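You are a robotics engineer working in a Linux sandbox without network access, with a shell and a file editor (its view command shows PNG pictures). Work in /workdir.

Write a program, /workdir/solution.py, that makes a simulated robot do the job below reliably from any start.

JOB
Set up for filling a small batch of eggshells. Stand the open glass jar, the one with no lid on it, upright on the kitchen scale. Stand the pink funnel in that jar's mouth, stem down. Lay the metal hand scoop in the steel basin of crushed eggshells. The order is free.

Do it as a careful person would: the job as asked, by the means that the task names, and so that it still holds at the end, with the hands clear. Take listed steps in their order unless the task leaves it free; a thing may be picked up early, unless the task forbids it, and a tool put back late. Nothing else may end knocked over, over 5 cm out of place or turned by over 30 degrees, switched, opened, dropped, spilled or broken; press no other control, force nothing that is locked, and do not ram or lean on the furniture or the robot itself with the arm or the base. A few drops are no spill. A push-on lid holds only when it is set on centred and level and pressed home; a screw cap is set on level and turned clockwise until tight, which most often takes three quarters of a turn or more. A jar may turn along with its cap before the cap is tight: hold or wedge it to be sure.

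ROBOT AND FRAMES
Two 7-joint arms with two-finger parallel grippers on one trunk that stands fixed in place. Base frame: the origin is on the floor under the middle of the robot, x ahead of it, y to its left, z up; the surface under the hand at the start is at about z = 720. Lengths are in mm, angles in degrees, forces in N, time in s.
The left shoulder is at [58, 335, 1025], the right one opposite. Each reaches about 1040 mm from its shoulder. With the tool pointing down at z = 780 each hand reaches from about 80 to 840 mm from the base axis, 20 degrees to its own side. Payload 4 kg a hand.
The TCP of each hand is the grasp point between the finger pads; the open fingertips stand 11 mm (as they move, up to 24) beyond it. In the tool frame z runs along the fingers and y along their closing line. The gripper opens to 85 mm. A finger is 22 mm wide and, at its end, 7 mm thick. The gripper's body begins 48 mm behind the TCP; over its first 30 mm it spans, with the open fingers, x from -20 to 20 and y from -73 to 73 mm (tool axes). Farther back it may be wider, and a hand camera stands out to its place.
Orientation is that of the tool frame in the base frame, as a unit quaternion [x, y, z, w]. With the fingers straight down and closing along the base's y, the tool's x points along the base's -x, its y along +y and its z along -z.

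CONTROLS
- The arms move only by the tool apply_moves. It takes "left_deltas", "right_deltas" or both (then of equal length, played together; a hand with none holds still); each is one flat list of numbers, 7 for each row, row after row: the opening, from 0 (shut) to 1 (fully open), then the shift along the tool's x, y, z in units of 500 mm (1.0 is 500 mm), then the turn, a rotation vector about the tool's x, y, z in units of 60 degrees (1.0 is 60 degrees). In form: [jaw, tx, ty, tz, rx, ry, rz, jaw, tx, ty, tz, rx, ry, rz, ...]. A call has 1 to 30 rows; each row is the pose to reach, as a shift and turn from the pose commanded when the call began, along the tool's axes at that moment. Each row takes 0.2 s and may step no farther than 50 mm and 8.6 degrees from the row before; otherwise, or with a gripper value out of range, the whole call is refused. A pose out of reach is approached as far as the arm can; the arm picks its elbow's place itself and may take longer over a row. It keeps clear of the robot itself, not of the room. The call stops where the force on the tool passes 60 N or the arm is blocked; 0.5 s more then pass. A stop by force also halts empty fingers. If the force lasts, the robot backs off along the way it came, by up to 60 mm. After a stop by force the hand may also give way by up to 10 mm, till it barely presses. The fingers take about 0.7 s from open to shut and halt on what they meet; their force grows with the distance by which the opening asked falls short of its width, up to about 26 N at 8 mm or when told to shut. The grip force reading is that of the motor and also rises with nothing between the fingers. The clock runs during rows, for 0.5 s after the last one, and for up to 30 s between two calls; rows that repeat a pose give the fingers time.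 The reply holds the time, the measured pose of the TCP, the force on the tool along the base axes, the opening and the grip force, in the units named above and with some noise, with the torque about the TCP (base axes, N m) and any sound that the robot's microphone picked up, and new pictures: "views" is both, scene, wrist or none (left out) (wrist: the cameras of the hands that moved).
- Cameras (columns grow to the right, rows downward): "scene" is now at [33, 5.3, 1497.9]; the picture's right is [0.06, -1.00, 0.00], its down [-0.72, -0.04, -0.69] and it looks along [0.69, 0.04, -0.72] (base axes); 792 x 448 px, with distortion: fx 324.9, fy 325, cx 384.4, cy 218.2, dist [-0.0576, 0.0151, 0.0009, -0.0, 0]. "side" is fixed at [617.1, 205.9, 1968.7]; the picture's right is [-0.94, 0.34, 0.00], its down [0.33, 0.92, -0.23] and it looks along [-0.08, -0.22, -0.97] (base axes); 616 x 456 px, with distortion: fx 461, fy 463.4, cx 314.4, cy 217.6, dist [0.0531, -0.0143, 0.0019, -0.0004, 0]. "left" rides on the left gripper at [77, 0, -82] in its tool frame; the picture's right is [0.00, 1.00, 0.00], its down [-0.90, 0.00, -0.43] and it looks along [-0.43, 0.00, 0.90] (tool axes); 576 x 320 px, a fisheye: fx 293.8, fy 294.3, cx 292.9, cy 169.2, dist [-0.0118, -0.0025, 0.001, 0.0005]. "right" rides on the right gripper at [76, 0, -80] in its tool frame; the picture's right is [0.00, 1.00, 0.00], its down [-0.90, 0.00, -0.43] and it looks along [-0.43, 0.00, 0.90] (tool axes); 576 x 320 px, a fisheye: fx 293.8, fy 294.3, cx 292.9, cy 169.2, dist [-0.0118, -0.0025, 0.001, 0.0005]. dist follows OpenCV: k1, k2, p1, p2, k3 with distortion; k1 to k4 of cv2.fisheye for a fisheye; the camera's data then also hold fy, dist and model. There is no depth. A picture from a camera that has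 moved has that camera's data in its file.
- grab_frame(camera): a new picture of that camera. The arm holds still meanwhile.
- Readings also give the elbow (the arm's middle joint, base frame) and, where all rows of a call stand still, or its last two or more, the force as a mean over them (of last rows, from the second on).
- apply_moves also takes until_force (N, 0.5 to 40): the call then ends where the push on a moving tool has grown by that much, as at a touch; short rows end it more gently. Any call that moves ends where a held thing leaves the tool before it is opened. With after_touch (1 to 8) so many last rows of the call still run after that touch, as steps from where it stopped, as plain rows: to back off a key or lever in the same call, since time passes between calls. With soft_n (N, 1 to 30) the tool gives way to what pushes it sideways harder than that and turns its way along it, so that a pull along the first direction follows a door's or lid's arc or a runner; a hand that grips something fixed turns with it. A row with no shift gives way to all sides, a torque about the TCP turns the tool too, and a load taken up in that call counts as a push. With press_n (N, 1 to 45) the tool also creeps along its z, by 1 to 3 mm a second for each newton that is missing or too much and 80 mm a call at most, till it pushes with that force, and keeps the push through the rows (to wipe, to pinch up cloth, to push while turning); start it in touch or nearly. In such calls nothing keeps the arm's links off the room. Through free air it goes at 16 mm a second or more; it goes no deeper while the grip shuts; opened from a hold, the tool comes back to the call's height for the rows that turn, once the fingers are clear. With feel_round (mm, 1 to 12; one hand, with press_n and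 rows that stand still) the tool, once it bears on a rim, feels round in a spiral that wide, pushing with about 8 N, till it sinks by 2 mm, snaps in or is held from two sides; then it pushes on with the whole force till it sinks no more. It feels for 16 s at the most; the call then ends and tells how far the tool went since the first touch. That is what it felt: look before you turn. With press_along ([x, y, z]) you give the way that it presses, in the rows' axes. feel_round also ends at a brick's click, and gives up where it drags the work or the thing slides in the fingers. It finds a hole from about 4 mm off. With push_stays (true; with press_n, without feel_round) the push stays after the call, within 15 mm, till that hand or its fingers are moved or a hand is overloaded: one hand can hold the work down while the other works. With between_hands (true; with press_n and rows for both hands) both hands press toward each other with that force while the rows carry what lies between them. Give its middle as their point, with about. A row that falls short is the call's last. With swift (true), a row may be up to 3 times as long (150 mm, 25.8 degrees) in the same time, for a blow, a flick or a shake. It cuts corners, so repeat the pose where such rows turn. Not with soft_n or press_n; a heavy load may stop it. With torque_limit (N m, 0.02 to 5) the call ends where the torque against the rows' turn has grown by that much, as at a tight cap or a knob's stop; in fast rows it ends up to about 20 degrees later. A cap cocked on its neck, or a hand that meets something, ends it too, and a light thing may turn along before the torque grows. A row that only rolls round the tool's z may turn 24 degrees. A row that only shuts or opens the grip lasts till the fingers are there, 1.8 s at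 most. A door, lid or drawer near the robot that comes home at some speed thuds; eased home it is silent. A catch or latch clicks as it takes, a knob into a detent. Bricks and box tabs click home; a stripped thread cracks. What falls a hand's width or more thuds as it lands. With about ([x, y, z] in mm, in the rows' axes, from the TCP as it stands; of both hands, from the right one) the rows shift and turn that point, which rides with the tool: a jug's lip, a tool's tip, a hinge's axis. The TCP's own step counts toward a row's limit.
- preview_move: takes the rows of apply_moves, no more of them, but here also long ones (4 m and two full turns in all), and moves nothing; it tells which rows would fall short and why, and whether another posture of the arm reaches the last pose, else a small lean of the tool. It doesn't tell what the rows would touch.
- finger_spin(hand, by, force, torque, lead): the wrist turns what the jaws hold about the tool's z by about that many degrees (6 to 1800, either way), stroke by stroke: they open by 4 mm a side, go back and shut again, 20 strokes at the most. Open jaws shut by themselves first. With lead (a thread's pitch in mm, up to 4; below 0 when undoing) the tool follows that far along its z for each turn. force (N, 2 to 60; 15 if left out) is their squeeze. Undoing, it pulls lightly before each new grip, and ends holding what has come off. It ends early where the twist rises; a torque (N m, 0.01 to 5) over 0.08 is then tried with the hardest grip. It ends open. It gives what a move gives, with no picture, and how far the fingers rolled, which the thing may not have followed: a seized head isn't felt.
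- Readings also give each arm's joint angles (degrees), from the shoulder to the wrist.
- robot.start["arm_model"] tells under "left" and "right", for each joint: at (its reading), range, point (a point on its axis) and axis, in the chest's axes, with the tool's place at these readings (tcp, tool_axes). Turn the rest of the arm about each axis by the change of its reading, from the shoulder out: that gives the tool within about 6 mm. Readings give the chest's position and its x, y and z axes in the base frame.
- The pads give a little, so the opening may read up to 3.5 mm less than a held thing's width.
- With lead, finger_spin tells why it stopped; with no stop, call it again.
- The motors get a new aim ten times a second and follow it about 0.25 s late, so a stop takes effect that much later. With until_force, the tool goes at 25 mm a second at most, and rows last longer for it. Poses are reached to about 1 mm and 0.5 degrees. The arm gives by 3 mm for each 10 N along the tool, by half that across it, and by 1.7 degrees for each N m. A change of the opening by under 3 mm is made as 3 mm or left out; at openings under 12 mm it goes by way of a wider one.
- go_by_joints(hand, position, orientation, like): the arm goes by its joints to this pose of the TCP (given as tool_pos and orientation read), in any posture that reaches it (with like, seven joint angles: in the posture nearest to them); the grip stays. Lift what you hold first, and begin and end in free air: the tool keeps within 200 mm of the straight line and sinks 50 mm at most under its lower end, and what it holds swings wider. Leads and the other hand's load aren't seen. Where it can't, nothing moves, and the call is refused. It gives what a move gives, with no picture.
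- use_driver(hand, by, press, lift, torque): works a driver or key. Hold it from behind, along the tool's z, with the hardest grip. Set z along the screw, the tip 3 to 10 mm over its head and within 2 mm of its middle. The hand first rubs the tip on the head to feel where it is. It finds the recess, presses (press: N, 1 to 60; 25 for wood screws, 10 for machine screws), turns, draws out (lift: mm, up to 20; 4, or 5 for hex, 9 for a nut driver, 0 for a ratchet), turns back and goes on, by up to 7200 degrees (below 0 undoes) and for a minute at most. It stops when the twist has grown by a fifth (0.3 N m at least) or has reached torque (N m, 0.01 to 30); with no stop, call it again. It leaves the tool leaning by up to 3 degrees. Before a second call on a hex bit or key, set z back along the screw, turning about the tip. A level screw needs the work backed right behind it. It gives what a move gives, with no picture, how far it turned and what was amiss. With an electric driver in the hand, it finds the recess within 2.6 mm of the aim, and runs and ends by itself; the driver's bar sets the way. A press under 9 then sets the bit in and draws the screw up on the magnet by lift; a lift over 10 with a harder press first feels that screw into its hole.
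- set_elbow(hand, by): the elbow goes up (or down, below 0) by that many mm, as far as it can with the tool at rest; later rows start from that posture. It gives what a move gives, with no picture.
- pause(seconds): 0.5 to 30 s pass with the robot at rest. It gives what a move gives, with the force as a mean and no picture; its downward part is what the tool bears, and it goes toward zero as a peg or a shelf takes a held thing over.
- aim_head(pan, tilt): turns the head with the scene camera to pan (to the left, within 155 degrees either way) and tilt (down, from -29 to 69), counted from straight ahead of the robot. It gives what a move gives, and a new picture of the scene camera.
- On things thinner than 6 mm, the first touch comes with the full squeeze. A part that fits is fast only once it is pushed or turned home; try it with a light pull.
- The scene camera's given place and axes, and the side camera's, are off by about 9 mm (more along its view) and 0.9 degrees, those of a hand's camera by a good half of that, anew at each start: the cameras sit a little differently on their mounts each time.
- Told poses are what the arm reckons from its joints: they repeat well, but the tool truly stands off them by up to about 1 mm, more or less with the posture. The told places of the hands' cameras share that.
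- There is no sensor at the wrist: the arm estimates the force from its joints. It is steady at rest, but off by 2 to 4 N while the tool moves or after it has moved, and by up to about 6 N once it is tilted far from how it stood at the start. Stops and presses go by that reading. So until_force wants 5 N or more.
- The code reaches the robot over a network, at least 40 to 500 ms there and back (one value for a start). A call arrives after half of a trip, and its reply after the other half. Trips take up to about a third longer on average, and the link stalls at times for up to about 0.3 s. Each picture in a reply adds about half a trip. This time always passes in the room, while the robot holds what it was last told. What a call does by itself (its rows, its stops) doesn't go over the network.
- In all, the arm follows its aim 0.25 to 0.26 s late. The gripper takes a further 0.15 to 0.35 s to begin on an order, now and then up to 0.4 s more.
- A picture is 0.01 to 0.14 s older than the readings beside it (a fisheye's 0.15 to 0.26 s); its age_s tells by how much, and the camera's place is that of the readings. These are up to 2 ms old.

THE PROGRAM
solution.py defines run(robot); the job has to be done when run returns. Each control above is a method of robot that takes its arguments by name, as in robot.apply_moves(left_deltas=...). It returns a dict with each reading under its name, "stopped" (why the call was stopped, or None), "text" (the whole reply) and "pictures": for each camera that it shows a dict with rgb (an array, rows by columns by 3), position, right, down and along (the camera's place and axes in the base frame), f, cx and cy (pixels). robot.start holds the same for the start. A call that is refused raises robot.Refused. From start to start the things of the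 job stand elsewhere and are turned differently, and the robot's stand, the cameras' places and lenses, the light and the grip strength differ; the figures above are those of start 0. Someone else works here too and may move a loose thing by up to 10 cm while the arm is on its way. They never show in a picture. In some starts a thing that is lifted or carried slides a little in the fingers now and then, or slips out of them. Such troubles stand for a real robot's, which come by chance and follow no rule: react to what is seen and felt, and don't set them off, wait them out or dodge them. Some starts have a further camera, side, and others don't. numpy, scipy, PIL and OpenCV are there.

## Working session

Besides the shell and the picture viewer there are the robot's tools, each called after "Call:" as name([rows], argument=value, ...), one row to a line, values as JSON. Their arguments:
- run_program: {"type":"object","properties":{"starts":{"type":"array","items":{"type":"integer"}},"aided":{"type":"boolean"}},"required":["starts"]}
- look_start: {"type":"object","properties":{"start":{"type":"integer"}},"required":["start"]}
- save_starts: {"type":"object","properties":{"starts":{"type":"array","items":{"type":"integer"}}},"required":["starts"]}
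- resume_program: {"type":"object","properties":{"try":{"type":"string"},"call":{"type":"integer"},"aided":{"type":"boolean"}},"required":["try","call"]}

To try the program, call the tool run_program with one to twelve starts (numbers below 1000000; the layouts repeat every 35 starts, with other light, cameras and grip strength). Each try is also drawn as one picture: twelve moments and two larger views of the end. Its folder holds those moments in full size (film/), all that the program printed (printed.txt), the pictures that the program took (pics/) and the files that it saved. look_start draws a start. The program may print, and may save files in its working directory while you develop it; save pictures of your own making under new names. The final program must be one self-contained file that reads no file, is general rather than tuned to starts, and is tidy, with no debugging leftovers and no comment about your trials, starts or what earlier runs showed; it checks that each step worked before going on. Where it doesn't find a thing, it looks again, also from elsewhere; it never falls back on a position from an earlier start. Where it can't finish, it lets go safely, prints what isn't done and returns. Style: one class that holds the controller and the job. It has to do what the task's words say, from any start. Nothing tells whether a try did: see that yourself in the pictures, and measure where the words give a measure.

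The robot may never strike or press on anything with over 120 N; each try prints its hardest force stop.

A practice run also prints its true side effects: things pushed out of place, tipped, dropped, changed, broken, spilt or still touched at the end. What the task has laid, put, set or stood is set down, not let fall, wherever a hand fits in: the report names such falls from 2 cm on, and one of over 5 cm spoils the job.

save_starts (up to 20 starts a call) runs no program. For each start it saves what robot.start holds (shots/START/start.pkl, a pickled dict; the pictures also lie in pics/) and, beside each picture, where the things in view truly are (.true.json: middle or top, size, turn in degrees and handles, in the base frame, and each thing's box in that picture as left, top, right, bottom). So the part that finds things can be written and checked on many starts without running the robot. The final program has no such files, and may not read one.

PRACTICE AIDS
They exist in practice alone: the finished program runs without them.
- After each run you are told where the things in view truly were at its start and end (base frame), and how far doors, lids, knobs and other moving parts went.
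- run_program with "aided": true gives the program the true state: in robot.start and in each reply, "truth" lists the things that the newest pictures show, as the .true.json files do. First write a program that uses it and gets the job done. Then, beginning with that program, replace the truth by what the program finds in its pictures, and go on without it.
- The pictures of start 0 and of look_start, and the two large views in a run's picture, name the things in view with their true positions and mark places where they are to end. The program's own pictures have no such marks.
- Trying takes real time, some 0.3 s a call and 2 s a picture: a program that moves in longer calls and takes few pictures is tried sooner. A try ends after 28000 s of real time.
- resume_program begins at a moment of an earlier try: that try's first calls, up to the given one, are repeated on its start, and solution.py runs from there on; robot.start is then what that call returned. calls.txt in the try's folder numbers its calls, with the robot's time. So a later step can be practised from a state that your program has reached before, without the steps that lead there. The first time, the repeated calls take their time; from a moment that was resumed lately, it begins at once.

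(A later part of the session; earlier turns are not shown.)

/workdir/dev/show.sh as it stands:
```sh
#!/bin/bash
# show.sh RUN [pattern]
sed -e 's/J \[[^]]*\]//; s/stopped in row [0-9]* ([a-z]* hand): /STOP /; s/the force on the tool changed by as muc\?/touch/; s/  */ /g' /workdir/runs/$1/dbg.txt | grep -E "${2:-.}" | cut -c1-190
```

Call:
run_program(starts=[2100,2101,2102,2103,2104,2105,2106,2107,2108,2109,2110,2111])

```text
start 2100: the program ran to its end; ended at 229 s after 103 calls; force stops 0; side effects: none; picture: runs/020_start2100/film.png
truly, at the start (base frame, mm): strained jar middle [358.0, -185.0, 799.0], turned -4.0 degrees; kitchen scale pan top [598.0, -100.0, 738.0], turned -90.0 degrees; funnel middle [510.0, 108.0, 834.0], turned -90.0 degrees; hand scoop middle [448.0, 341.0, 741.0], turned -31.0 degrees; steel basin middle [800.0, 200.0, 773.0], turned -90.0 degrees; kitchen scale tare button middle [494.0, -155.0, 739.0], slid to -0.0 (shut 0.0, open 2.0); measuring jug middle [525.0, 120.0, 792.0], turned 0.0 degrees; kitchen scale middle [580.0, -100.0, 729.0], turned -90.0 degrees
truly, at the end (base frame, mm): strained jar middle [598.0, -102.0, 817.0], turned 5.0 degrees; kitchen scale pan top [598.0, -100.0, 738.0], turned -90.0 degrees; funnel middle [594.0, -113.0, 888.0], turned -113.0 degrees; hand scoop middle [731.0, 246.0, 839.0], turned -125.0 degrees; steel basin middle [800.0, 200.0, 773.0], turned -90.0 degrees; lid middle [420.0, -460.0, 727.0], turned -90.0 degrees
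truly, parts that move: kitchen scale tare button slides from 0 (shut) to 2 (open) mm: -0 at the start, -0 to -0 on the way, -0 at the end
Trouble: the jar is not seen where it was.
Done.

start 2101: the program ran to its end; ended at 194 s after 93 calls; force stops 0; side effects: none; picture: runs/020_start2101/film.png
truly, at the start (base frame, mm): strained jar middle [652.0, -264.0, 799.0], turned 105.0 degrees; kitchen scale pan top [598.0, -100.0, 738.0], turned -90.0 degrees; funnel middle [510.0, 108.0, 834.0], turned -90.0 degrees; hand scoop middle [363.0, 206.0, 741.0], turned -78.0 degrees; steel basin middle [800.0, 200.0, 773.0], turned -90.0 degrees; measuring jug middle [525.0, 120.0, 792.0], turned 0.0 degrees
truly, at the end (base frame, mm): strained jar middle [600.0, -99.0, 817.0], turned 121.0 degrees; kitchen scale pan top [598.0, -100.0, 738.0], turned -90.0 degrees; funnel middle [593.0, -112.0, 889.0], turned -111.0 degrees; hand scoop middle [717.0, 216.0, 844.0], turned 80.0 degrees; steel basin middle [800.0, 200.0, 773.0], turned -90.0 degrees; lid middle [420.0, -460.0, 727.0], turned -90.0 degrees
truly, parts that move: kitchen scale tare button slides from 0 (shut) to 2 (open) mm: -0 at the start, -0 to -0 on the way, -0 at the end
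Done.

start 2102: the program ran to its end; ended at 199 s after 92 calls; force stops 0; side effects: none; picture: runs/020_start2102/film.png
truly, at the start (base frame, mm): strained jar middle [387.0, -293.0, 799.0], turned -117.0 degrees; kitchen scale pan top [598.0, -100.0, 738.0], turned -90.0 degrees; funnel middle [510.0, 108.0, 834.0], turned -90.0 degrees; hand scoop middle [449.0, 406.0, 741.0], turned -17.0 degrees; steel basin middle [800.0, 200.0, 773.0], turned -90.0 degrees; measuring jug middle [525.0, 120.0, 792.0], turned 0.0 degrees; kitchen scale tare button middle [494.0, -155.0, 739.0], slid to -0.0 (shut 0.0, open 2.0); kitchen scale middle [580.0, -100.0, 729.0], turned -90.0 degrees; blue canister cap middle [808.0, -24.0, 907.0], turned -87.0 degrees
truly, at the end (base frame, mm): strained jar middle [599.0, -100.0, 817.0], turned -101.0 degrees; kitchen scale pan top [598.0, -100.0, 738.0], turned -90.0 degrees; funnel middle [595.0, -111.0, 887.0], turned -114.0 degrees; hand scoop middle [734.0, 245.0, 841.0], turned -125.0 degrees; steel basin middle [800.0, 200.0, 773.0], turned -90.0 degrees; lid middle [420.0, -460.0, 727.0], turned -90.0 degrees
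truly, parts that move: kitchen scale tare button slides from 0 (shut) to 2 (open) mm: -0 at the start, -0 to -0 on the way, -0 at the end
Done.

start 2103: the program ran to its end; ended at 192 s after 92 calls; force stops 0; side effects: none; picture: runs/020_start2103/film.png
truly, at the start (base frame, mm): strained jar middle [581.0, -321.0, 799.0], turned -65.0 degrees; kitchen scale pan top [598.0, -100.0, 738.0], turned -90.0 degrees; funnel middle [510.0, 108.0, 834.0], turned -90.0 degrees; hand scoop middle [381.0, 445.0, 741.0], turned -78.0 degrees; steel basin middle [800.0, 200.0, 773.0], turned -90.0 degrees; measuring jug middle [525.0, 120.0, 792.0], turned 0.0 degrees; kitchen scale tare button middle [494.0, -155.0, 739.0], slid to -0.0 (shut 0.0, open 2.0); kitchen scale middle [580.0, -100.0, 729.0], turned -90.0 degrees; blue canister cap middle [808.0, -24.0, 907.0], turned -87.0 degrees
truly, at the end (base frame, mm): strained jar middle [597.0, -100.0, 817.0], turned -43.0 degrees; kitchen scale pan top [598.0, -100.0, 738.0], turned -90.0 degrees; funnel middle [591.0, -110.0, 888.0], turned -119.0 degrees; hand scoop middle [724.0, 231.0, 839.0], turned -113.0 degrees; steel basin middle [800.0, 200.0, 773.0], turned -90.0 degrees; lid middle [420.0, -460.0, 727.0], turned -90.0 degrees
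truly, parts that move: kitchen scale tare button slides from 0 (shut) to 2 (open) mm: -0 at the start, -0 to -0 on the way, -0 at the end
Done.

start 2104: the program ran to its end; ended at 199 s after 91 calls; force stops 0; side effects: none; picture: runs/020_start2104/film.png
truly, at the start (base frame, mm): strained jar middle [363.0, -262.0, 799.0], turned -140.0 degrees; kitchen scale pan top [548.0, -50.0, 738.0], turned -90.0 degrees; funnel middle [460.0, 158.0, 834.0], turned -90.0 degrees; hand scoop middle [434.0, 512.0, 741.0], turned 79.0 degrees; steel basin middle [750.0, 250.0, 773.0], turned -90.0 degrees; measuring jug middle [475.0, 170.0, 792.0], turned 0.0 degrees; kitchen scale tare button middle [444.0, -105.0, 739.0], slid to -0.0 (shut 0.0, open 2.0)
truly, at the end (base frame, mm): strained jar middle [546.0, -47.0, 817.0], turned -123.0 degrees; kitchen scale pan top [548.0, -50.0, 738.0], turned -90.0 degrees; funnel middle [540.0, -58.0, 888.0], turned -113.0 degrees; hand scoop middle [674.0, 270.0, 840.0], turned 81.0 degrees; steel basin middle [750.0, 250.0, 773.0], turned -90.0 degrees; lid middle [370.0, -410.0, 727.0], turned -90.0 degrees; measuring jug middle [475.0, 171.0, 792.0], turned -1.0 degrees
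truly, parts that move: kitchen scale tare button slides from 0 (shut) to 2 (open) mm: -0 at the start, -0 to -0 on the way, -0 at the end
Done.

start 2105: the program ran to its end; ended at 218 s after 112 calls; force stops 0; side effects: none; picture: runs/020_start2105/film.png
truly, at the start (base frame, mm): strained jar middle [383.0, -97.0, 799.0], turned -61.0 degrees; kitchen scale pan top [598.0, -100.0, 738.0], turned -90.0 degrees; funnel middle [510.0, 108.0, 834.0], turned -90.0 degrees; hand scoop middle [468.0, 476.0, 741.0], turned -177.0 degrees; steel basin middle [800.0, 200.0, 773.0], turned -90.0 degrees; measuring jug middle [525.0, 120.0, 792.0], turned 0.0 degrees; kitchen scale tare button middle [494.0, -155.0, 739.0], slid to -0.0 (shut 0.0, open 2.0); kitchen scale middle [580.0, -100.0, 729.0], turned -90.0 degrees; blue canister cap middle [808.0, -24.0, 907.0], turned -87.0 degrees
truly, at the end (base frame, mm): strained jar middle [600.0, -100.0, 817.0], turned -74.0 degrees; kitchen scale pan top [598.0, -100.0, 738.0], turned -90.0 degrees; funnel middle [595.0, -113.0, 889.0], turned -111.0 degrees; hand scoop middle [726.0, 220.0, 841.0], turned 78.0 degrees; steel basin middle [800.0, 200.0, 773.0], turned -90.0 degrees; lid middle [420.0, -460.0, 727.0], turned -90.0 degrees
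truly, parts that move: kitchen scale tare button slides from 0 (shut) to 2 (open) mm: -0 at the start, -0 to -0 on the way, -0 at the end
Trouble: the scoop slipped from the fingers.
Done.

start 2106: the program ran to its end; ended at 194 s after 93 calls; force stops 0; side effects: none; picture: runs/020_start2106/film.png
truly, at the start (base frame, mm): strained jar middle [617.0, -360.0, 799.0], turned 7.0 degrees; kitchen scale pan top [598.0, -100.0, 738.0], turned -90.0 degrees; funnel middle [510.0, 108.0, 834.0], turned -90.0 degrees; hand scoop middle [365.0, 433.0, 741.0], turned 108.0 degrees; steel basin middle [800.0, 200.0, 773.0], turned -90.0 degrees; kitchen scale tare button middle [494.0, -155.0, 739.0], slid to -0.0 (shut 0.0, open 2.0); measuring jug middle [525.0, 120.0, 792.0], turned 0.0 degrees; kitchen scale middle [580.0, -100.0, 729.0], turned -90.0 degrees; lid middle [420.0, -460.0, 727.0], turned -90.0 degrees
truly, at the end (base frame, mm): strained jar middle [602.0, -98.0, 817.0], turned 38.0 degrees; kitchen scale pan top [598.0, -100.0, 738.0], turned -90.0 degrees; funnel middle [595.0, -107.0, 888.0], turned -115.0 degrees; hand scoop middle [726.0, 231.0, 841.0], turned -113.0 degrees; steel basin middle [800.0, 200.0, 773.0], turned -90.0 degrees; lid middle [420.0, -460.0, 727.0], turned -90.0 degrees
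truly, parts that move: kitchen scale tare button slides from 0 (shut) to 2 (open) mm: -0 at the start, -0 to -0 on the way, -0 at the end
Done.

start 2107: the program ran to its end; ended at 254 s after 127 calls; force stops 0; side effects: none; picture: runs/020_start2107/film.png
truly, at the start (base frame, mm): strained jar middle [549.0, -522.0, 799.0], turned -153.0 degrees; kitchen scale pan top [548.0, -150.0, 738.0], turned -90.0 degrees; funnel middle [460.0, 58.0, 834.0], turned -90.0 degrees; hand scoop middle [359.0, 325.0, 741.0], turned 123.0 degrees; steel basin middle [750.0, 150.0, 773.0], turned -90.0 degrees; measuring jug middle [475.0, 70.0, 792.0], turned 0.0 degrees
truly, at the end (base frame, mm): strained jar middle [546.0, -148.0, 817.0], turned -113.0 degrees; kitchen scale pan top [548.0, -150.0, 738.0], turned -90.0 degrees; funnel middle [539.0, -159.0, 888.0], turned -118.0 degrees; hand scoop middle [674.0, 178.0, 838.0], turned 76.0 degrees; steel basin middle [750.0, 150.0, 773.0], turned -90.0 degrees; lid middle [370.0, -510.0, 727.0], turned -90.0 degrees; kitchen scale tare button middle [444.0, -205.0, 739.0], slid to -0.0 (shut 0.0, open 2.0)
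truly, parts that move: kitchen scale tare button slides from 0 (shut) to 2 (open) mm: -0 at the start, -0 to -0 on the way, -0 at the end
Trouble: the jar slipped from the fingers.
Trouble: the scoop slipped from the fingers.
Done.

start 2108: the program ran to its end; ended at 243 s after 110 calls; force stops 0; side effects: none; picture: runs/020_start2108/film.png
truly, at the start (base frame, mm): strained jar middle [493.0, -224.0, 799.0], turned 180.0 degrees; kitchen scale pan top [648.0, -50.0, 738.0], turned -90.0 degrees; funnel middle [560.0, 158.0, 834.0], turned -90.0 degrees; hand scoop middle [586.0, 585.0, 741.0], turned 113.0 degrees; steel basin middle [850.0, 250.0, 773.0], turned -90.0 degrees; measuring jug middle [575.0, 170.0, 792.0], turned 0.0 degrees
truly, at the end (base frame, mm): strained jar middle [647.0, -51.0, 817.0], turned -169.0 degrees; kitchen scale pan top [648.0, -50.0, 738.0], turned -90.0 degrees; funnel middle [640.0, -62.0, 888.0], turned -114.0 degrees; hand scoop middle [788.0, 203.0, 842.0], turned 127.0 degrees; steel basin middle [850.0, 250.0, 773.0], turned -90.0 degrees; lid middle [470.0, -410.0, 727.0], turned -90.0 degrees
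truly, parts that move: kitchen scale tare button slides from 0 (shut) to 2 (open) mm: -0 at the start, -0 to -0 on the way, -0 at the end
Trouble: the fingers did not close on the scoop.
Done.

start 2109: the program ran to its end; ended at 206 s after 93 calls; force stops 0; side effects: none; picture: runs/020_start2109/film.png
truly, at the start (base frame, mm): strained jar middle [557.0, -338.0, 799.0], turned 119.0 degrees; kitchen scale pan top [598.0, -50.0, 738.0], turned -90.0 degrees; funnel middle [510.0, 158.0, 834.0], turned -90.0 degrees; hand scoop middle [439.0, 425.0, 741.0], turned 12.0 degrees; steel basin middle [800.0, 250.0, 773.0], turned -90.0 degrees; kitchen scale tare button middle [494.0, -105.0, 739.0], slid to -0.0 (shut 0.0, open 2.0)
truly, at the end (base frame, mm): strained jar middle [601.0, -51.0, 817.0], turned 147.0 degrees; kitchen scale pan top [598.0, -50.0, 738.0], turned -90.0 degrees; funnel middle [598.0, -62.0, 888.0], turned -111.0 degrees; hand scoop middle [734.0, 296.0, 841.0], turned -122.0 degrees; steel basin middle [800.0, 250.0, 773.0], turned -90.0 degrees; lid middle [420.0, -410.0, 727.0], turned -90.0 degrees
truly, parts that move: kitchen scale tare button slides from 0 (shut) to 2 (open) mm: -0 at the start, -0 to -0 on the way, -0 at the end
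Done.

start 2110: the program ran to its end; ended at 254 s after 106 calls; force stops 0; side effects: none; picture: runs/020_start2110/film.png
truly, at the start (base frame, mm): strained jar middle [388.0, -224.0, 799.0], turned 42.0 degrees; kitchen scale pan top [598.0, -150.0, 738.0], turned -90.0 degrees; funnel middle [510.0, 58.0, 834.0], turned -90.0 degrees; hand scoop middle [538.0, 374.0, 741.0], turned 95.0 degrees; steel basin middle [800.0, 150.0, 773.0], turned -90.0 degrees; measuring jug middle [525.0, 70.0, 792.0], turned 0.0 degrees; kitchen scale tare button middle [494.0, -205.0, 739.0], slid to -0.0 (shut 0.0, open 2.0)
truly, at the end (base frame, mm): strained jar middle [599.0, -150.0, 817.0], turned 42.0 degrees; kitchen scale pan top [598.0, -150.0, 738.0], turned -90.0 degrees; funnel middle [593.0, -164.0, 889.0], turned -106.0 degrees; hand scoop middle [720.0, 134.0, 842.0], turned 103.0 degrees; steel basin middle [800.0, 150.0, 773.0], turned -90.0 degrees; lid middle [420.0, -510.0, 727.0], turned -90.0 degrees
truly, parts that move: kitchen scale tare button slides from 0 (shut) to 2 (open) mm: -0 at the start, -0 to -0 on the way, -0 at the end
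Trouble: the scoop is not seen where it was.
Done.

start 2111: the program ran to its end; ended at 236 s after 94 calls; force stops 0; side effects: none; picture: runs/020_start2111/film.png
truly, at the start (base frame, mm): strained jar middle [663.0, -403.0, 799.0], turned -21.0 degrees; kitchen scale pan top [598.0, -100.0, 738.0], turned -90.0 degrees; funnel middle [510.0, 108.0, 834.0], turned -90.0 degrees; hand scoop middle [491.0, 412.0, 741.0], turned 3.0 degrees; steel basin middle [800.0, 200.0, 773.0], turned -90.0 degrees; measuring jug middle [525.0, 120.0, 792.0], turned 0.0 degrees; kitchen scale tare button middle [494.0, -155.0, 739.0], slid to -0.0 (shut 0.0, open 2.0)
truly, at the end (base frame, mm): strained jar middle [601.0, -101.0, 817.0], turned 9.0 degrees; kitchen scale pan top [598.0, -100.0, 738.0], turned -90.0 degrees; funnel middle [597.0, -112.0, 888.0], turned -114.0 degrees; hand scoop middle [734.0, 252.0, 840.0], turned -126.0 degrees; steel basin middle [800.0, 200.0, 773.0], turned -90.0 degrees; lid middle [420.0, -460.0, 727.0], turned -90.0 degrees
truly, parts that move: kitchen scale tare button slides from 0 (shut) to 2 (open) mm: -0 at the start, -0 to -0 on the way, -0 at the end
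Done.
```

```bash
cd /workdir && bash dev/show.sh 020_start2108 | grep -n -E "scoop| l to|jaw left|PRINT" | cut -c1-175 | head -60
```

```text
1:LEFT ['jar', 'funnel', 'scoop']
30:LEFT ['funnel', 'scoop']
56:LEFT ['scoop']
58: [60] t128.6 l to [ 823. 251. 1010.] err [-0.3 -0.7 -0. ] F [0.1, 0.4, 0.5] o 85.1 
60: [62] t132.9 l to [ 330. 450. 1100.] err [-0.5 -1.1 -0.9] F [-1.4, -0.3, 0.3] o 85.1 
61:FIND [63] scoop radi [595.5 596. 745. 110.3 0. 0. ] 0.65
62: [64] t137.7 l to [567. 582. 980.] err [ 0.2 0.2 -0.5] F [-1.0, 0.4, 0.3] o 85.1 
63:FIND [65] scoop fish [586. 584.2 745. 112.5 0. 0. ] 0.64
64: [66] t142.0 l to [568. 628. 939.] err [0.1 0.1 0. ] F [-0.9, -1.3, -0.1] o 51.1 
65:FIND [67] scoop fish [586.8 584.5 745. 111.9 0. 4.7] 0.67
66: [69] t148.7 l to [569. 628. 849.] err [ 0.6 0.7 -0.1] F [0.4, 0.0, 0.0] o 51.1 5 
67:FIND [70] scoop fish [586. 583.5 745. 111.2 0. -1.9] 0.68
68: [71] t152.9 l to [569. 627. 794.] err [ 0.4 -0.2 0.2] F [-0.1, -0.8, 1.0] o 51.1 5 
69:FIND [72] scoop fish [570. 594.5 745. 96.2 0. -4.1] 0.38
70: [73] t156.7 l to [569. 627. 749.] err [0.3 0.2 0.9] F [-0.8, 0.9, 2.0] o 51.1 5 
71: [74] jaw left 0.33 28.8 1.0
72: [75] t161.6 l to [575. 611. 749.] err [0.2 0.7 0.6] F [-1.8, 1.8, 2.0] o 28.4 5 
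73: [76] jaw left 0.0 0.0 14.7
74: [77] jaw left 0.33 28.1 0.1
75:PRINT Trouble: the fingers did not close on the scoop.
76: [78] t167.6 l to [575. 612. 788.] err [-0.5 0.5 0.2] F [0.6, -1.0, -1.8] o 28.1 
77: [79] t170.4 l to [ 575. 612. 1008.] err [-0.1 -0.8 0.8] F [0.3, -0.3, -0.1] o 28.1 
78: [80] t174.3 l to [ 330. 450. 1100.] err [-0.7 0.1 -1.5] F [-1.7, 0.0, -0.6] o 85.1 
80:LEFT ['scoop']
81:FIND [82] scoop radi [523.8 588.5 745. 118.4 0. 0. ] 0.69
82: [83] t180.1 l to [497. 573. 980.] err [ 1. -0.1 1.1] F [-0.9, -0.5, -0.5] o 85.1 
83:FIND [84] scoop fish [515.8 577.8 745. 121.6 0. 0. ] 0.65
84: [85] t184.2 l to [491. 618. 939.] err [-0.1 0.9 0.1] F [-1.7, 0.1, 1.4] o 51.1 
85:FIND [86] scoop fish [515. 576.5 745. 120.6 0. -11.2] 0.66
86: [88] t191.0 l to [491. 617. 849.] err [-0.3 -0.6 -0.2] F [-1.2, 0.3, -0.9] o 51.1 5 
87:FIND [89] scoop fish [515.2 576.5 745. 120.3 0. -15. ] 0.68
88: [90] t195.2 l to [492. 617. 794.] err [0.1 0.1 0.1] F [-0.8, -1.1, 1.0] o 51.1 5 
89:FIND [91] scoop fish [515.2 576.5 745. 120.3 0. -20.6] 0.68
90: [92] t199.0 l to [492. 617. 749.] err [-0.1 0. 0. ] F [-0.2, 0.7, 0.2] o 51.1 5 
91: [93] jaw left 0.33 28.4 0.1
92: [94] t203.8 l to [500. 602. 749.] err [ 0.3 0.1 -0.1] F [-2.5, 0.5, 0.9] o 28.4 5 
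93: [95] jaw left 0.0 17.6 20.5
94: [96] t207.9 l to [500. 603. 779.] err [0.4 0.1 0.2] F [-1.0, 0.0, -2.4] o 17.6 
95: [97] t210.7 l to [500. 603. 946.] err [0.2 0.6 0.2] F [-0.8, -0.4, -1.4] o 17.6 
96: [98] t214.2 l to [641. 402. 946.] err [ 0. 0.1 -0.4] F [-1.0, 0.2, -0.9] o 17.6 
97: [99] t215.6 l to [641. 402. 946.] err [ 0. -0.1 0.7] F [-0.9, 0.3, -2.3] o 17.6 
98: [100] t218.7 l to [766. 232. 946.] err [ 0.4 0.3 -0.2] F [-1.0, -0.1, -1.9] o 17.6 
99: [101] t220.7 l to [766. 232. 905.] err [-0.2 0.4 0.4] F [-0.1, -0.9, -1.3] o 17.6 
100: [103] t228.1 l to [766. 232. 796.] err [-0. -0. 44.4] F [-1.0, 0.5, 4.6] o 17.6 5 STOP touch 
101: [104] t229.2 l to [766. 232. 844.] err [-0.5 -0.2 -1.3] F [0.9, 0.5, 1.6] o 17.6 
102: [105] t231.4 l to [766. 232. 796.] err [ 0.8 0.1 41.8] F [-0.9, -0.1, 3.6] o 17.6 5 STOP touchh 
103: [106] jaw left 0.5 41.9 0.1
104: [107] t235.7 l to [767. 233. 878.] err [-0.8 -0.6 -2.2] F [-1.2, -0.3, -0.7] o 42.5 
105: [108] t237.9 l to [ 767. 233. 1008.] err [ 0.6 -0.8 -0.2] F [-1.2, -0.8, 1.0] o 42.5 
106: [109] t241.4 l to [ 330. 450. 1100.] err [ 1.2 -0.2 3.6] F [-0.9, 0.5, -0.7] o 85.1 
109:PRINT Done.
```

View /workdir/runs/020_start2108/film.png

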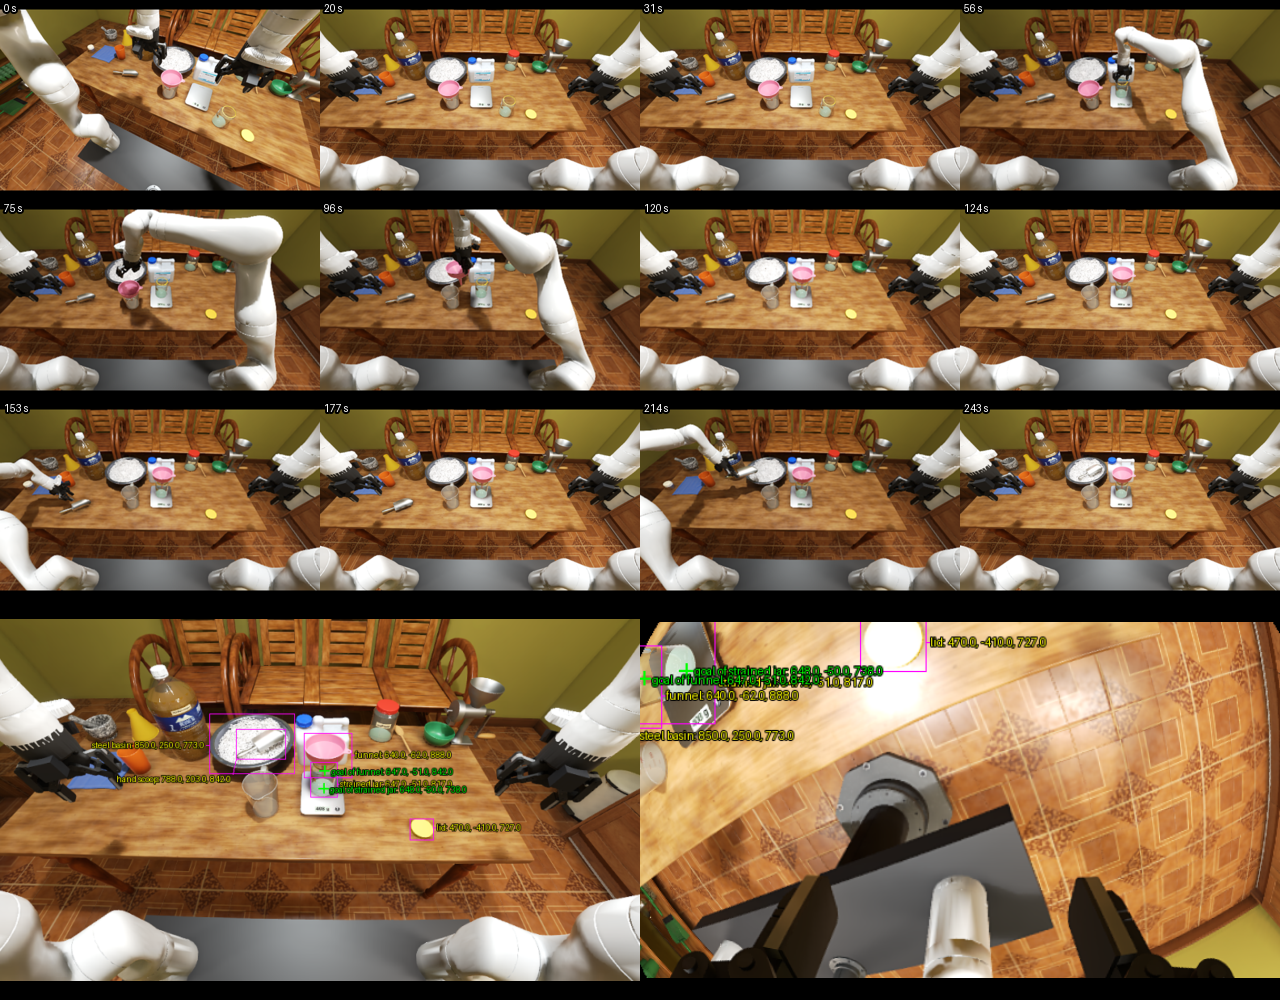

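Call:
run_program(starts=[2112,2113,2114,2115,2116,2117,2118,2119,2120,2121,2122,2123])

```text
start 2112: the program ran to its end; ended at 190 s after 93 calls; force stops 0; side effects: none; picture: runs/021_start2112/film.png
truly, at the start (base frame, mm): strained jar middle [679.0, -372.0, 799.0], turned -101.0 degrees; kitchen scale pan top [648.0, -50.0, 738.0], turned -90.0 degrees; funnel middle [560.0, 158.0, 834.0], turned -90.0 degrees; hand scoop middle [500.0, 500.0, 741.0], turned 177.0 degrees; steel basin middle [850.0, 250.0, 773.0], turned -90.0 degrees; measuring jug middle [575.0, 170.0, 792.0], turned 0.0 degrees; lid middle [470.0, -410.0, 727.0], turned -90.0 degrees
truly, at the end (base frame, mm): strained jar middle [649.0, -43.0, 817.0], turned -71.0 degrees; kitchen scale pan top [648.0, -50.0, 738.0], turned -90.0 degrees; funnel middle [644.0, -52.0, 887.0], turned -110.0 degrees; hand scoop middle [764.0, 273.0, 840.0], turned -111.0 degrees; steel basin middle [850.0, 250.0, 773.0], turned -90.0 degrees; lid middle [470.0, -410.0, 727.0], turned -90.0 degrees
truly, parts that move: kitchen scale tare button slides from 0 (shut) to 2 (open) mm: -0 at the start, -0 to -0 on the way, -0 at the end
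Done.

start 2113: the program ran to its end; ended at 207 s after 92 calls; force stops 0; side effects: none; picture: runs/021_start2113/film.png
truly, at the start (base frame, mm): strained jar middle [619.0, -293.0, 799.0], turned 23.0 degrees; kitchen scale pan top [598.0, -100.0, 738.0], turned -90.0 degrees; funnel middle [510.0, 108.0, 834.0], turned -90.0 degrees; hand scoop middle [495.0, 365.0, 741.0], turned 135.0 degrees; steel basin middle [800.0, 200.0, 773.0], turned -90.0 degrees; kitchen scale tare button middle [494.0, -155.0, 739.0], slid to -0.0 (shut 0.0, open 2.0); measuring jug middle [525.0, 120.0, 792.0], turned 0.0 degrees; kitchen scale middle [580.0, -100.0, 729.0], turned -90.0 degrees
truly, at the end (base frame, mm): strained jar middle [596.0, -97.0, 817.0], turned 43.0 degrees; kitchen scale pan top [598.0, -100.0, 738.0], turned -90.0 degrees; funnel middle [593.0, -108.0, 887.0], turned -112.0 degrees; hand scoop middle [725.0, 227.0, 841.0], turned -114.0 degrees; steel basin middle [800.0, 200.0, 773.0], turned -90.0 degrees; lid middle [420.0, -460.0, 727.0], turned -90.0 degrees
truly, parts that move: kitchen scale tare button slides from 0 (shut) to 2 (open) mm: -0 at the start, -0 to -0 on the way, -0 at the end
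Done.

start 2114: the program ran to its end; ended at 208 s after 105 calls; force stops 0; side effects: none; picture: runs/021_start2114/film.png
truly, at the start (base frame, mm): strained jar middle [414.0, -295.0, 799.0], turned 167.0 degrees; kitchen scale pan top [648.0, -50.0, 738.0], turned -90.0 degrees; funnel middle [560.0, 158.0, 834.0], turned -90.0 degrees; hand scoop middle [589.0, 586.0, 741.0], turned -171.0 degrees; steel basin middle [850.0, 250.0, 773.0], turned -90.0 degrees; measuring jug middle [575.0, 170.0, 792.0], turned 0.0 degrees
truly, at the end (base frame, mm): strained jar middle [650.0, -50.0, 817.0], turned -172.0 degrees; kitchen scale pan top [648.0, -50.0, 738.0], turned -90.0 degrees; funnel middle [645.0, -61.0, 888.0], turned -111.0 degrees; hand scoop middle [787.0, 199.0, 842.0], turned 127.0 degrees; steel basin middle [850.0, 250.0, 773.0], turned -90.0 degrees; lid middle [470.0, -410.0, 727.0], turned -90.0 degrees
truly, parts that move: kitchen scale tare button slides from 0 (shut) to 2 (open) mm: -0 at the start, -0 to -0 on the way, -0 at the end; dial turns from 0 (shut) to 355 (open) degrees: 0 at the start, 0 to 0 on the way, 0 at the end
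Trouble: the scoop is not seen where it was.
Done.

start 2115: the program ran to its end; ended at 201 s after 101 calls; force stops 0; side effects: none; picture: runs/021_start2115/film.png
truly, at the start (base frame, mm): strained jar middle [318.0, -202.0, 799.0], turned 109.0 degrees; kitchen scale pan top [548.0, -50.0, 738.0], turned -90.0 degrees; funnel middle [460.0, 158.0, 834.0], turned -90.0 degrees; hand scoop middle [369.0, 470.0, 741.0], turned -100.0 degrees; steel basin middle [750.0, 250.0, 773.0], turned -90.0 degrees; measuring jug middle [475.0, 170.0, 792.0], turned 0.0 degrees; blue canister cap middle [758.0, 26.0, 907.0], turned -87.0 degrees; kitchen scale tare button middle [444.0, -105.0, 739.0], slid to -0.0 (shut 0.0, open 2.0); kitchen scale middle [530.0, -50.0, 729.0], turned -90.0 degrees; plastic canister middle [762.0, -50.0, 819.0], turned -87.0 degrees
truly, at the end (base frame, mm): strained jar middle [549.0, -48.0, 817.0], turned 127.0 degrees; kitchen scale pan top [548.0, -50.0, 738.0], turned -90.0 degrees; funnel middle [542.0, -58.0, 888.0], turned -113.0 degrees; hand scoop middle [670.0, 263.0, 839.0], turned 83.0 degrees; steel basin middle [750.0, 250.0, 773.0], turned -90.0 degrees; lid middle [370.0, -410.0, 727.0], turned -90.0 degrees; measuring jug middle [475.0, 171.0, 792.0], turned -1.0 degrees
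truly, parts that move: kitchen scale tare button slides from 0 (shut) to 2 (open) mm: -0 at the start, -0 to -0 on the way, -0 at the end
Trouble: the jar is not seen where it was.
Done.

start 2116: the program ran to its end; ended at 197 s after 100 calls; force stops 0; side effects: none; picture: runs/021_start2116/film.png
truly, at the start (base frame, mm): strained jar middle [406.0, -292.0, 799.0], turned -65.0 degrees; kitchen scale pan top [598.0, -100.0, 738.0], turned -90.0 degrees; funnel middle [510.0, 108.0, 834.0], turned -90.0 degrees; hand scoop middle [426.0, 249.0, 741.0], turned -176.0 degrees; steel basin middle [800.0, 200.0, 773.0], turned -90.0 degrees; measuring jug middle [525.0, 120.0, 792.0], turned 0.0 degrees; kitchen scale tare button middle [494.0, -155.0, 739.0], slid to -0.0 (shut 0.0, open 2.0); kitchen scale middle [580.0, -100.0, 729.0], turned -90.0 degrees; blue canister cap middle [808.0, -24.0, 907.0], turned -87.0 degrees
truly, at the end (base frame, mm): strained jar middle [599.0, -100.0, 817.0], turned -60.0 degrees; kitchen scale pan top [598.0, -100.0, 738.0], turned -90.0 degrees; funnel middle [594.0, -114.0, 889.0], turned -110.0 degrees; hand scoop middle [716.0, 186.0, 843.0], turned -82.0 degrees; steel basin middle [800.0, 200.0, 773.0], turned -90.0 degrees; lid middle [420.0, -460.0, 727.0], turned -90.0 degrees
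truly, parts that move: kitchen scale tare button slides from 0 (shut) to 2 (open) mm: -0 at the start, -0 to -0 on the way, -0 at the end
Trouble: the jar is not seen where it was.
Done.

start 2117: the program ran to its end; ended at 322 s after 186 calls; force stops 0; side effects: strained jar tipped; strained jar was dropped, not set down; strained jar was let fall 5 cm into its place; picture: runs/021_start2117/film.png
truly, at the start (base frame, mm): strained jar middle [684.0, -307.0, 799.0], turned -46.0 degrees; kitchen scale pan top [648.0, -100.0, 738.0], turned -90.0 degrees; funnel middle [560.0, 108.0, 834.0], turned -90.0 degrees; hand scoop middle [440.0, 473.0, 741.0], turned -133.0 degrees; steel basin middle [850.0, 200.0, 773.0], turned -90.0 degrees; measuring jug middle [575.0, 120.0, 792.0], turned 0.0 degrees; kitchen scale tare button middle [544.0, -155.0, 739.0], slid to -0.0 (shut 0.0, open 2.0)
truly, at the end (base frame, mm): strained jar middle [647.0, -311.0, 767.0], turned 0.0 degrees; kitchen scale pan top [648.0, -100.0, 738.0], turned -90.0 degrees; funnel middle [560.0, 108.0, 834.0], turned -90.0 degrees; hand scoop middle [764.0, 256.0, 837.0], turned -127.0 degrees; steel basin middle [850.0, 200.0, 773.0], turned -90.0 degrees; lid middle [470.0, -460.0, 727.0], turned -90.0 degrees
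truly, parts that move: kitchen scale tare button slides from 0 (shut) to 2 (open) mm: -0 at the start, -0 to -0 on the way, -0 at the end
Trouble: the jar slipped from the fingers.
Trouble: something is in the way of the right hand.
Trouble: the jar slipped from the fingers.
Trouble: the jar is not to be seen.
Trouble: the jar is not to be seen.
Trouble: the jar is not to be seen.
Trouble: the jar is not to be seen.
Trouble: the jar is not to be seen.
Trouble: the jar is not to be seen.
Trouble: the jar is not to be seen.
Not done: the jar is not on the scale; the funnel is not in the jar.

start 2118: the program ran to its end; ended at 181 s after 90 calls; force stops 0; side effects: none; picture: runs/021_start2118/film.png
truly, at the start (base frame, mm): strained jar middle [490.0, -335.0, 799.0], turned 14.0 degrees; kitchen scale pan top [548.0, -100.0, 738.0], turned -90.0 degrees; funnel middle [460.0, 108.0, 834.0], turned -90.0 degrees; hand scoop middle [373.0, 409.0, 741.0], turned 101.0 degrees; steel basin middle [750.0, 200.0, 773.0], turned -90.0 degrees; measuring jug middle [475.0, 120.0, 792.0], turned 0.0 degrees; kitchen scale tare button middle [444.0, -155.0, 739.0], slid to -0.0 (shut 0.0, open 2.0); blue canister cap middle [758.0, -24.0, 907.0], turned -87.0 degrees; kitchen scale middle [530.0, -100.0, 729.0], turned -90.0 degrees; plastic canister middle [762.0, -100.0, 819.0], turned -87.0 degrees
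truly, at the end (base frame, mm): strained jar middle [550.0, -96.0, 817.0], turned 41.0 degrees; kitchen scale pan top [548.0, -100.0, 738.0], turned -90.0 degrees; funnel middle [541.0, -104.0, 888.0], turned -122.0 degrees; hand scoop middle [666.0, 217.0, 842.0], turned 77.0 degrees; steel basin middle [750.0, 200.0, 773.0], turned -90.0 degrees; lid middle [370.0, -460.0, 727.0], turned -90.0 degrees
truly, parts that move: kitchen scale tare button slides from 0 (shut) to 2 (open) mm: -0 at the start, -0 to -0 on the way, -0 at the end
Done.

start 2119: the program ran to its end; ended at 239 s after 106 calls; force stops 0; side effects: none; picture: runs/021_start2119/film.png
truly, at the start (base frame, mm): strained jar middle [658.0, -371.0, 799.0], turned -16.0 degrees; kitchen scale pan top [548.0, -100.0, 738.0], turned -90.0 degrees; funnel middle [460.0, 108.0, 834.0], turned -90.0 degrees; hand scoop middle [339.0, 332.0, 741.0], turned -146.0 degrees; steel basin middle [750.0, 200.0, 773.0], turned -90.0 degrees; measuring jug middle [475.0, 120.0, 792.0], turned 0.0 degrees; kitchen scale tare button middle [444.0, -155.0, 739.0], slid to -0.0 (shut 0.0, open 2.0)
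truly, at the end (base frame, mm): strained jar middle [547.0, -98.0, 817.0], turned 14.0 degrees; kitchen scale pan top [548.0, -100.0, 738.0], turned -90.0 degrees; funnel middle [538.0, -113.0, 890.0], turned -113.0 degrees; hand scoop middle [672.0, 224.0, 840.0], turned 75.0 degrees; steel basin middle [750.0, 200.0, 773.0], turned -90.0 degrees; lid middle [370.0, -460.0, 727.0], turned -90.0 degrees
truly, parts that move: kitchen scale tare button slides from 0 (shut) to 2 (open) mm: -0 at the start, -0 to -0 on the way, -0 at the end
Trouble: the scoop is not seen where it was.
Done.

start 2120: the program ran to its end; ended at 190 s after 92 calls; force stops 0; side effects: none; picture: runs/021_start2120/film.png
truly, at the start (base frame, mm): strained jar middle [366.0, -86.0, 799.0], turned 32.0 degrees; kitchen scale pan top [598.0, -100.0, 738.0], turned -90.0 degrees; funnel middle [510.0, 108.0, 834.0], turned -90.0 degrees; hand scoop middle [391.0, 309.0, 741.0], turned 128.0 degrees; steel basin middle [800.0, 200.0, 773.0], turned -90.0 degrees; measuring jug middle [525.0, 120.0, 792.0], turned 0.0 degrees
truly, at the end (base frame, mm): strained jar middle [598.0, -101.0, 817.0], turned 17.0 degrees; kitchen scale pan top [598.0, -100.0, 738.0], turned -90.0 degrees; funnel middle [596.0, -113.0, 888.0], turned -111.0 degrees; hand scoop middle [729.0, 237.0, 842.0], turned 65.0 degrees; steel basin middle [800.0, 200.0, 773.0], turned -90.0 degrees; lid middle [420.0, -460.0, 727.0], turned -90.0 degrees
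truly, parts that move: kitchen scale tare button slides from 0 (shut) to 2 (open) mm: -0 at the start, -0 to -0 on the way, -0 at the end
Done.

start 2121: the program ran to its end; ended at 202 s after 94 calls; force stops 0; side effects: none; picture: runs/021_start2121/film.png
truly, at the start (base frame, mm): strained jar middle [720.0, -342.0, 799.0], turned -77.0 degrees; kitchen scale pan top [598.0, -150.0, 738.0], turned -90.0 degrees; funnel middle [510.0, 58.0, 834.0], turned -90.0 degrees; hand scoop middle [401.0, 416.0, 741.0], turned -121.0 degrees; steel basin middle [800.0, 150.0, 773.0], turned -90.0 degrees; measuring jug middle [525.0, 70.0, 792.0], turned 0.0 degrees; lid middle [420.0, -510.0, 727.0], turned -90.0 degrees
truly, at the end (base frame, mm): strained jar middle [599.0, -152.0, 817.0], turned -57.0 degrees; kitchen scale pan top [598.0, -150.0, 738.0], turned -90.0 degrees; funnel middle [595.0, -165.0, 888.0], turned -111.0 degrees; hand scoop middle [717.0, 181.0, 840.0], turned 74.0 degrees; steel basin middle [800.0, 150.0, 773.0], turned -90.0 degrees; lid middle [420.0, -510.0, 727.0], turned -90.0 degrees
truly, parts that move: kitchen scale tare button slides from 0 (shut) to 2 (open) mm: -0 at the start, -0 to -0 on the way, -0 at the end
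Done.

start 2122: the program ran to its end; ended at 189 s after 91 calls; force stops 0; side effects: none; picture: runs/021_start2122/film.png
truly, at the start (base frame, mm): strained jar middle [713.0, -331.0, 799.0], turned 157.0 degrees; kitchen scale pan top [598.0, -50.0, 738.0], turned -90.0 degrees; funnel middle [510.0, 158.0, 834.0], turned -90.0 degrees; hand scoop middle [407.0, 479.0, 741.0], turned 160.0 degrees; steel basin middle [800.0, 250.0, 773.0], turned -90.0 degrees; kitchen scale tare button middle [494.0, -105.0, 739.0], slid to -0.0 (shut 0.0, open 2.0); kitchen scale middle [580.0, -50.0, 729.0], turned -90.0 degrees; measuring jug middle [525.0, 170.0, 792.0], turned 0.0 degrees; blue canister cap middle [808.0, 26.0, 907.0], turned -87.0 degrees
truly, at the end (base frame, mm): strained jar middle [601.0, -51.0, 817.0], turned -177.0 degrees; kitchen scale pan top [598.0, -50.0, 738.0], turned -90.0 degrees; funnel middle [596.0, -65.0, 889.0], turned -115.0 degrees; hand scoop middle [726.0, 286.0, 841.0], turned 69.0 degrees; steel basin middle [800.0, 250.0, 773.0], turned -90.0 degrees; lid middle [420.0, -410.0, 727.0], turned -90.0 degrees
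truly, parts that move: kitchen scale tare button slides from 0 (shut) to 2 (open) mm: -0 at the start, -0 to -0 on the way, -0 at the end
Done.

start 2123: the program ran to its end; ended at 186 s after 92 calls; force stops 0; side effects: none; picture: runs/021_start2123/film.png
truly, at the start (base frame, mm): strained jar middle [381.0, -308.0, 799.0], turned 137.0 degrees; kitchen scale pan top [598.0, -100.0, 738.0], turned -90.0 degrees; funnel middle [510.0, 108.0, 834.0], turned -90.0 degrees; hand scoop middle [385.0, 506.0, 741.0], turned -59.0 degrees; steel basin middle [800.0, 200.0, 773.0], turned -90.0 degrees; measuring jug middle [525.0, 120.0, 792.0], turned 0.0 degrees; kitchen scale tare button middle [494.0, -155.0, 739.0], slid to -0.0 (shut 0.0, open 2.0)
truly, at the end (base frame, mm): strained jar middle [599.0, -102.0, 817.0], turned 156.0 degrees; kitchen scale pan top [598.0, -100.0, 738.0], turned -90.0 degrees; funnel middle [592.0, -114.0, 888.0], turned -113.0 degrees; hand scoop middle [737.0, 252.0, 841.0], turned -128.0 degrees; steel basin middle [800.0, 200.0, 773.0], turned -90.0 degrees; lid middle [420.0, -460.0, 727.0], turned -90.0 degrees
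truly, parts that move: kitchen scale tare button slides from 0 (shut) to 2 (open) mm: -0 at the start, -0 to -0 on the way, -0 at the end
Done.
```

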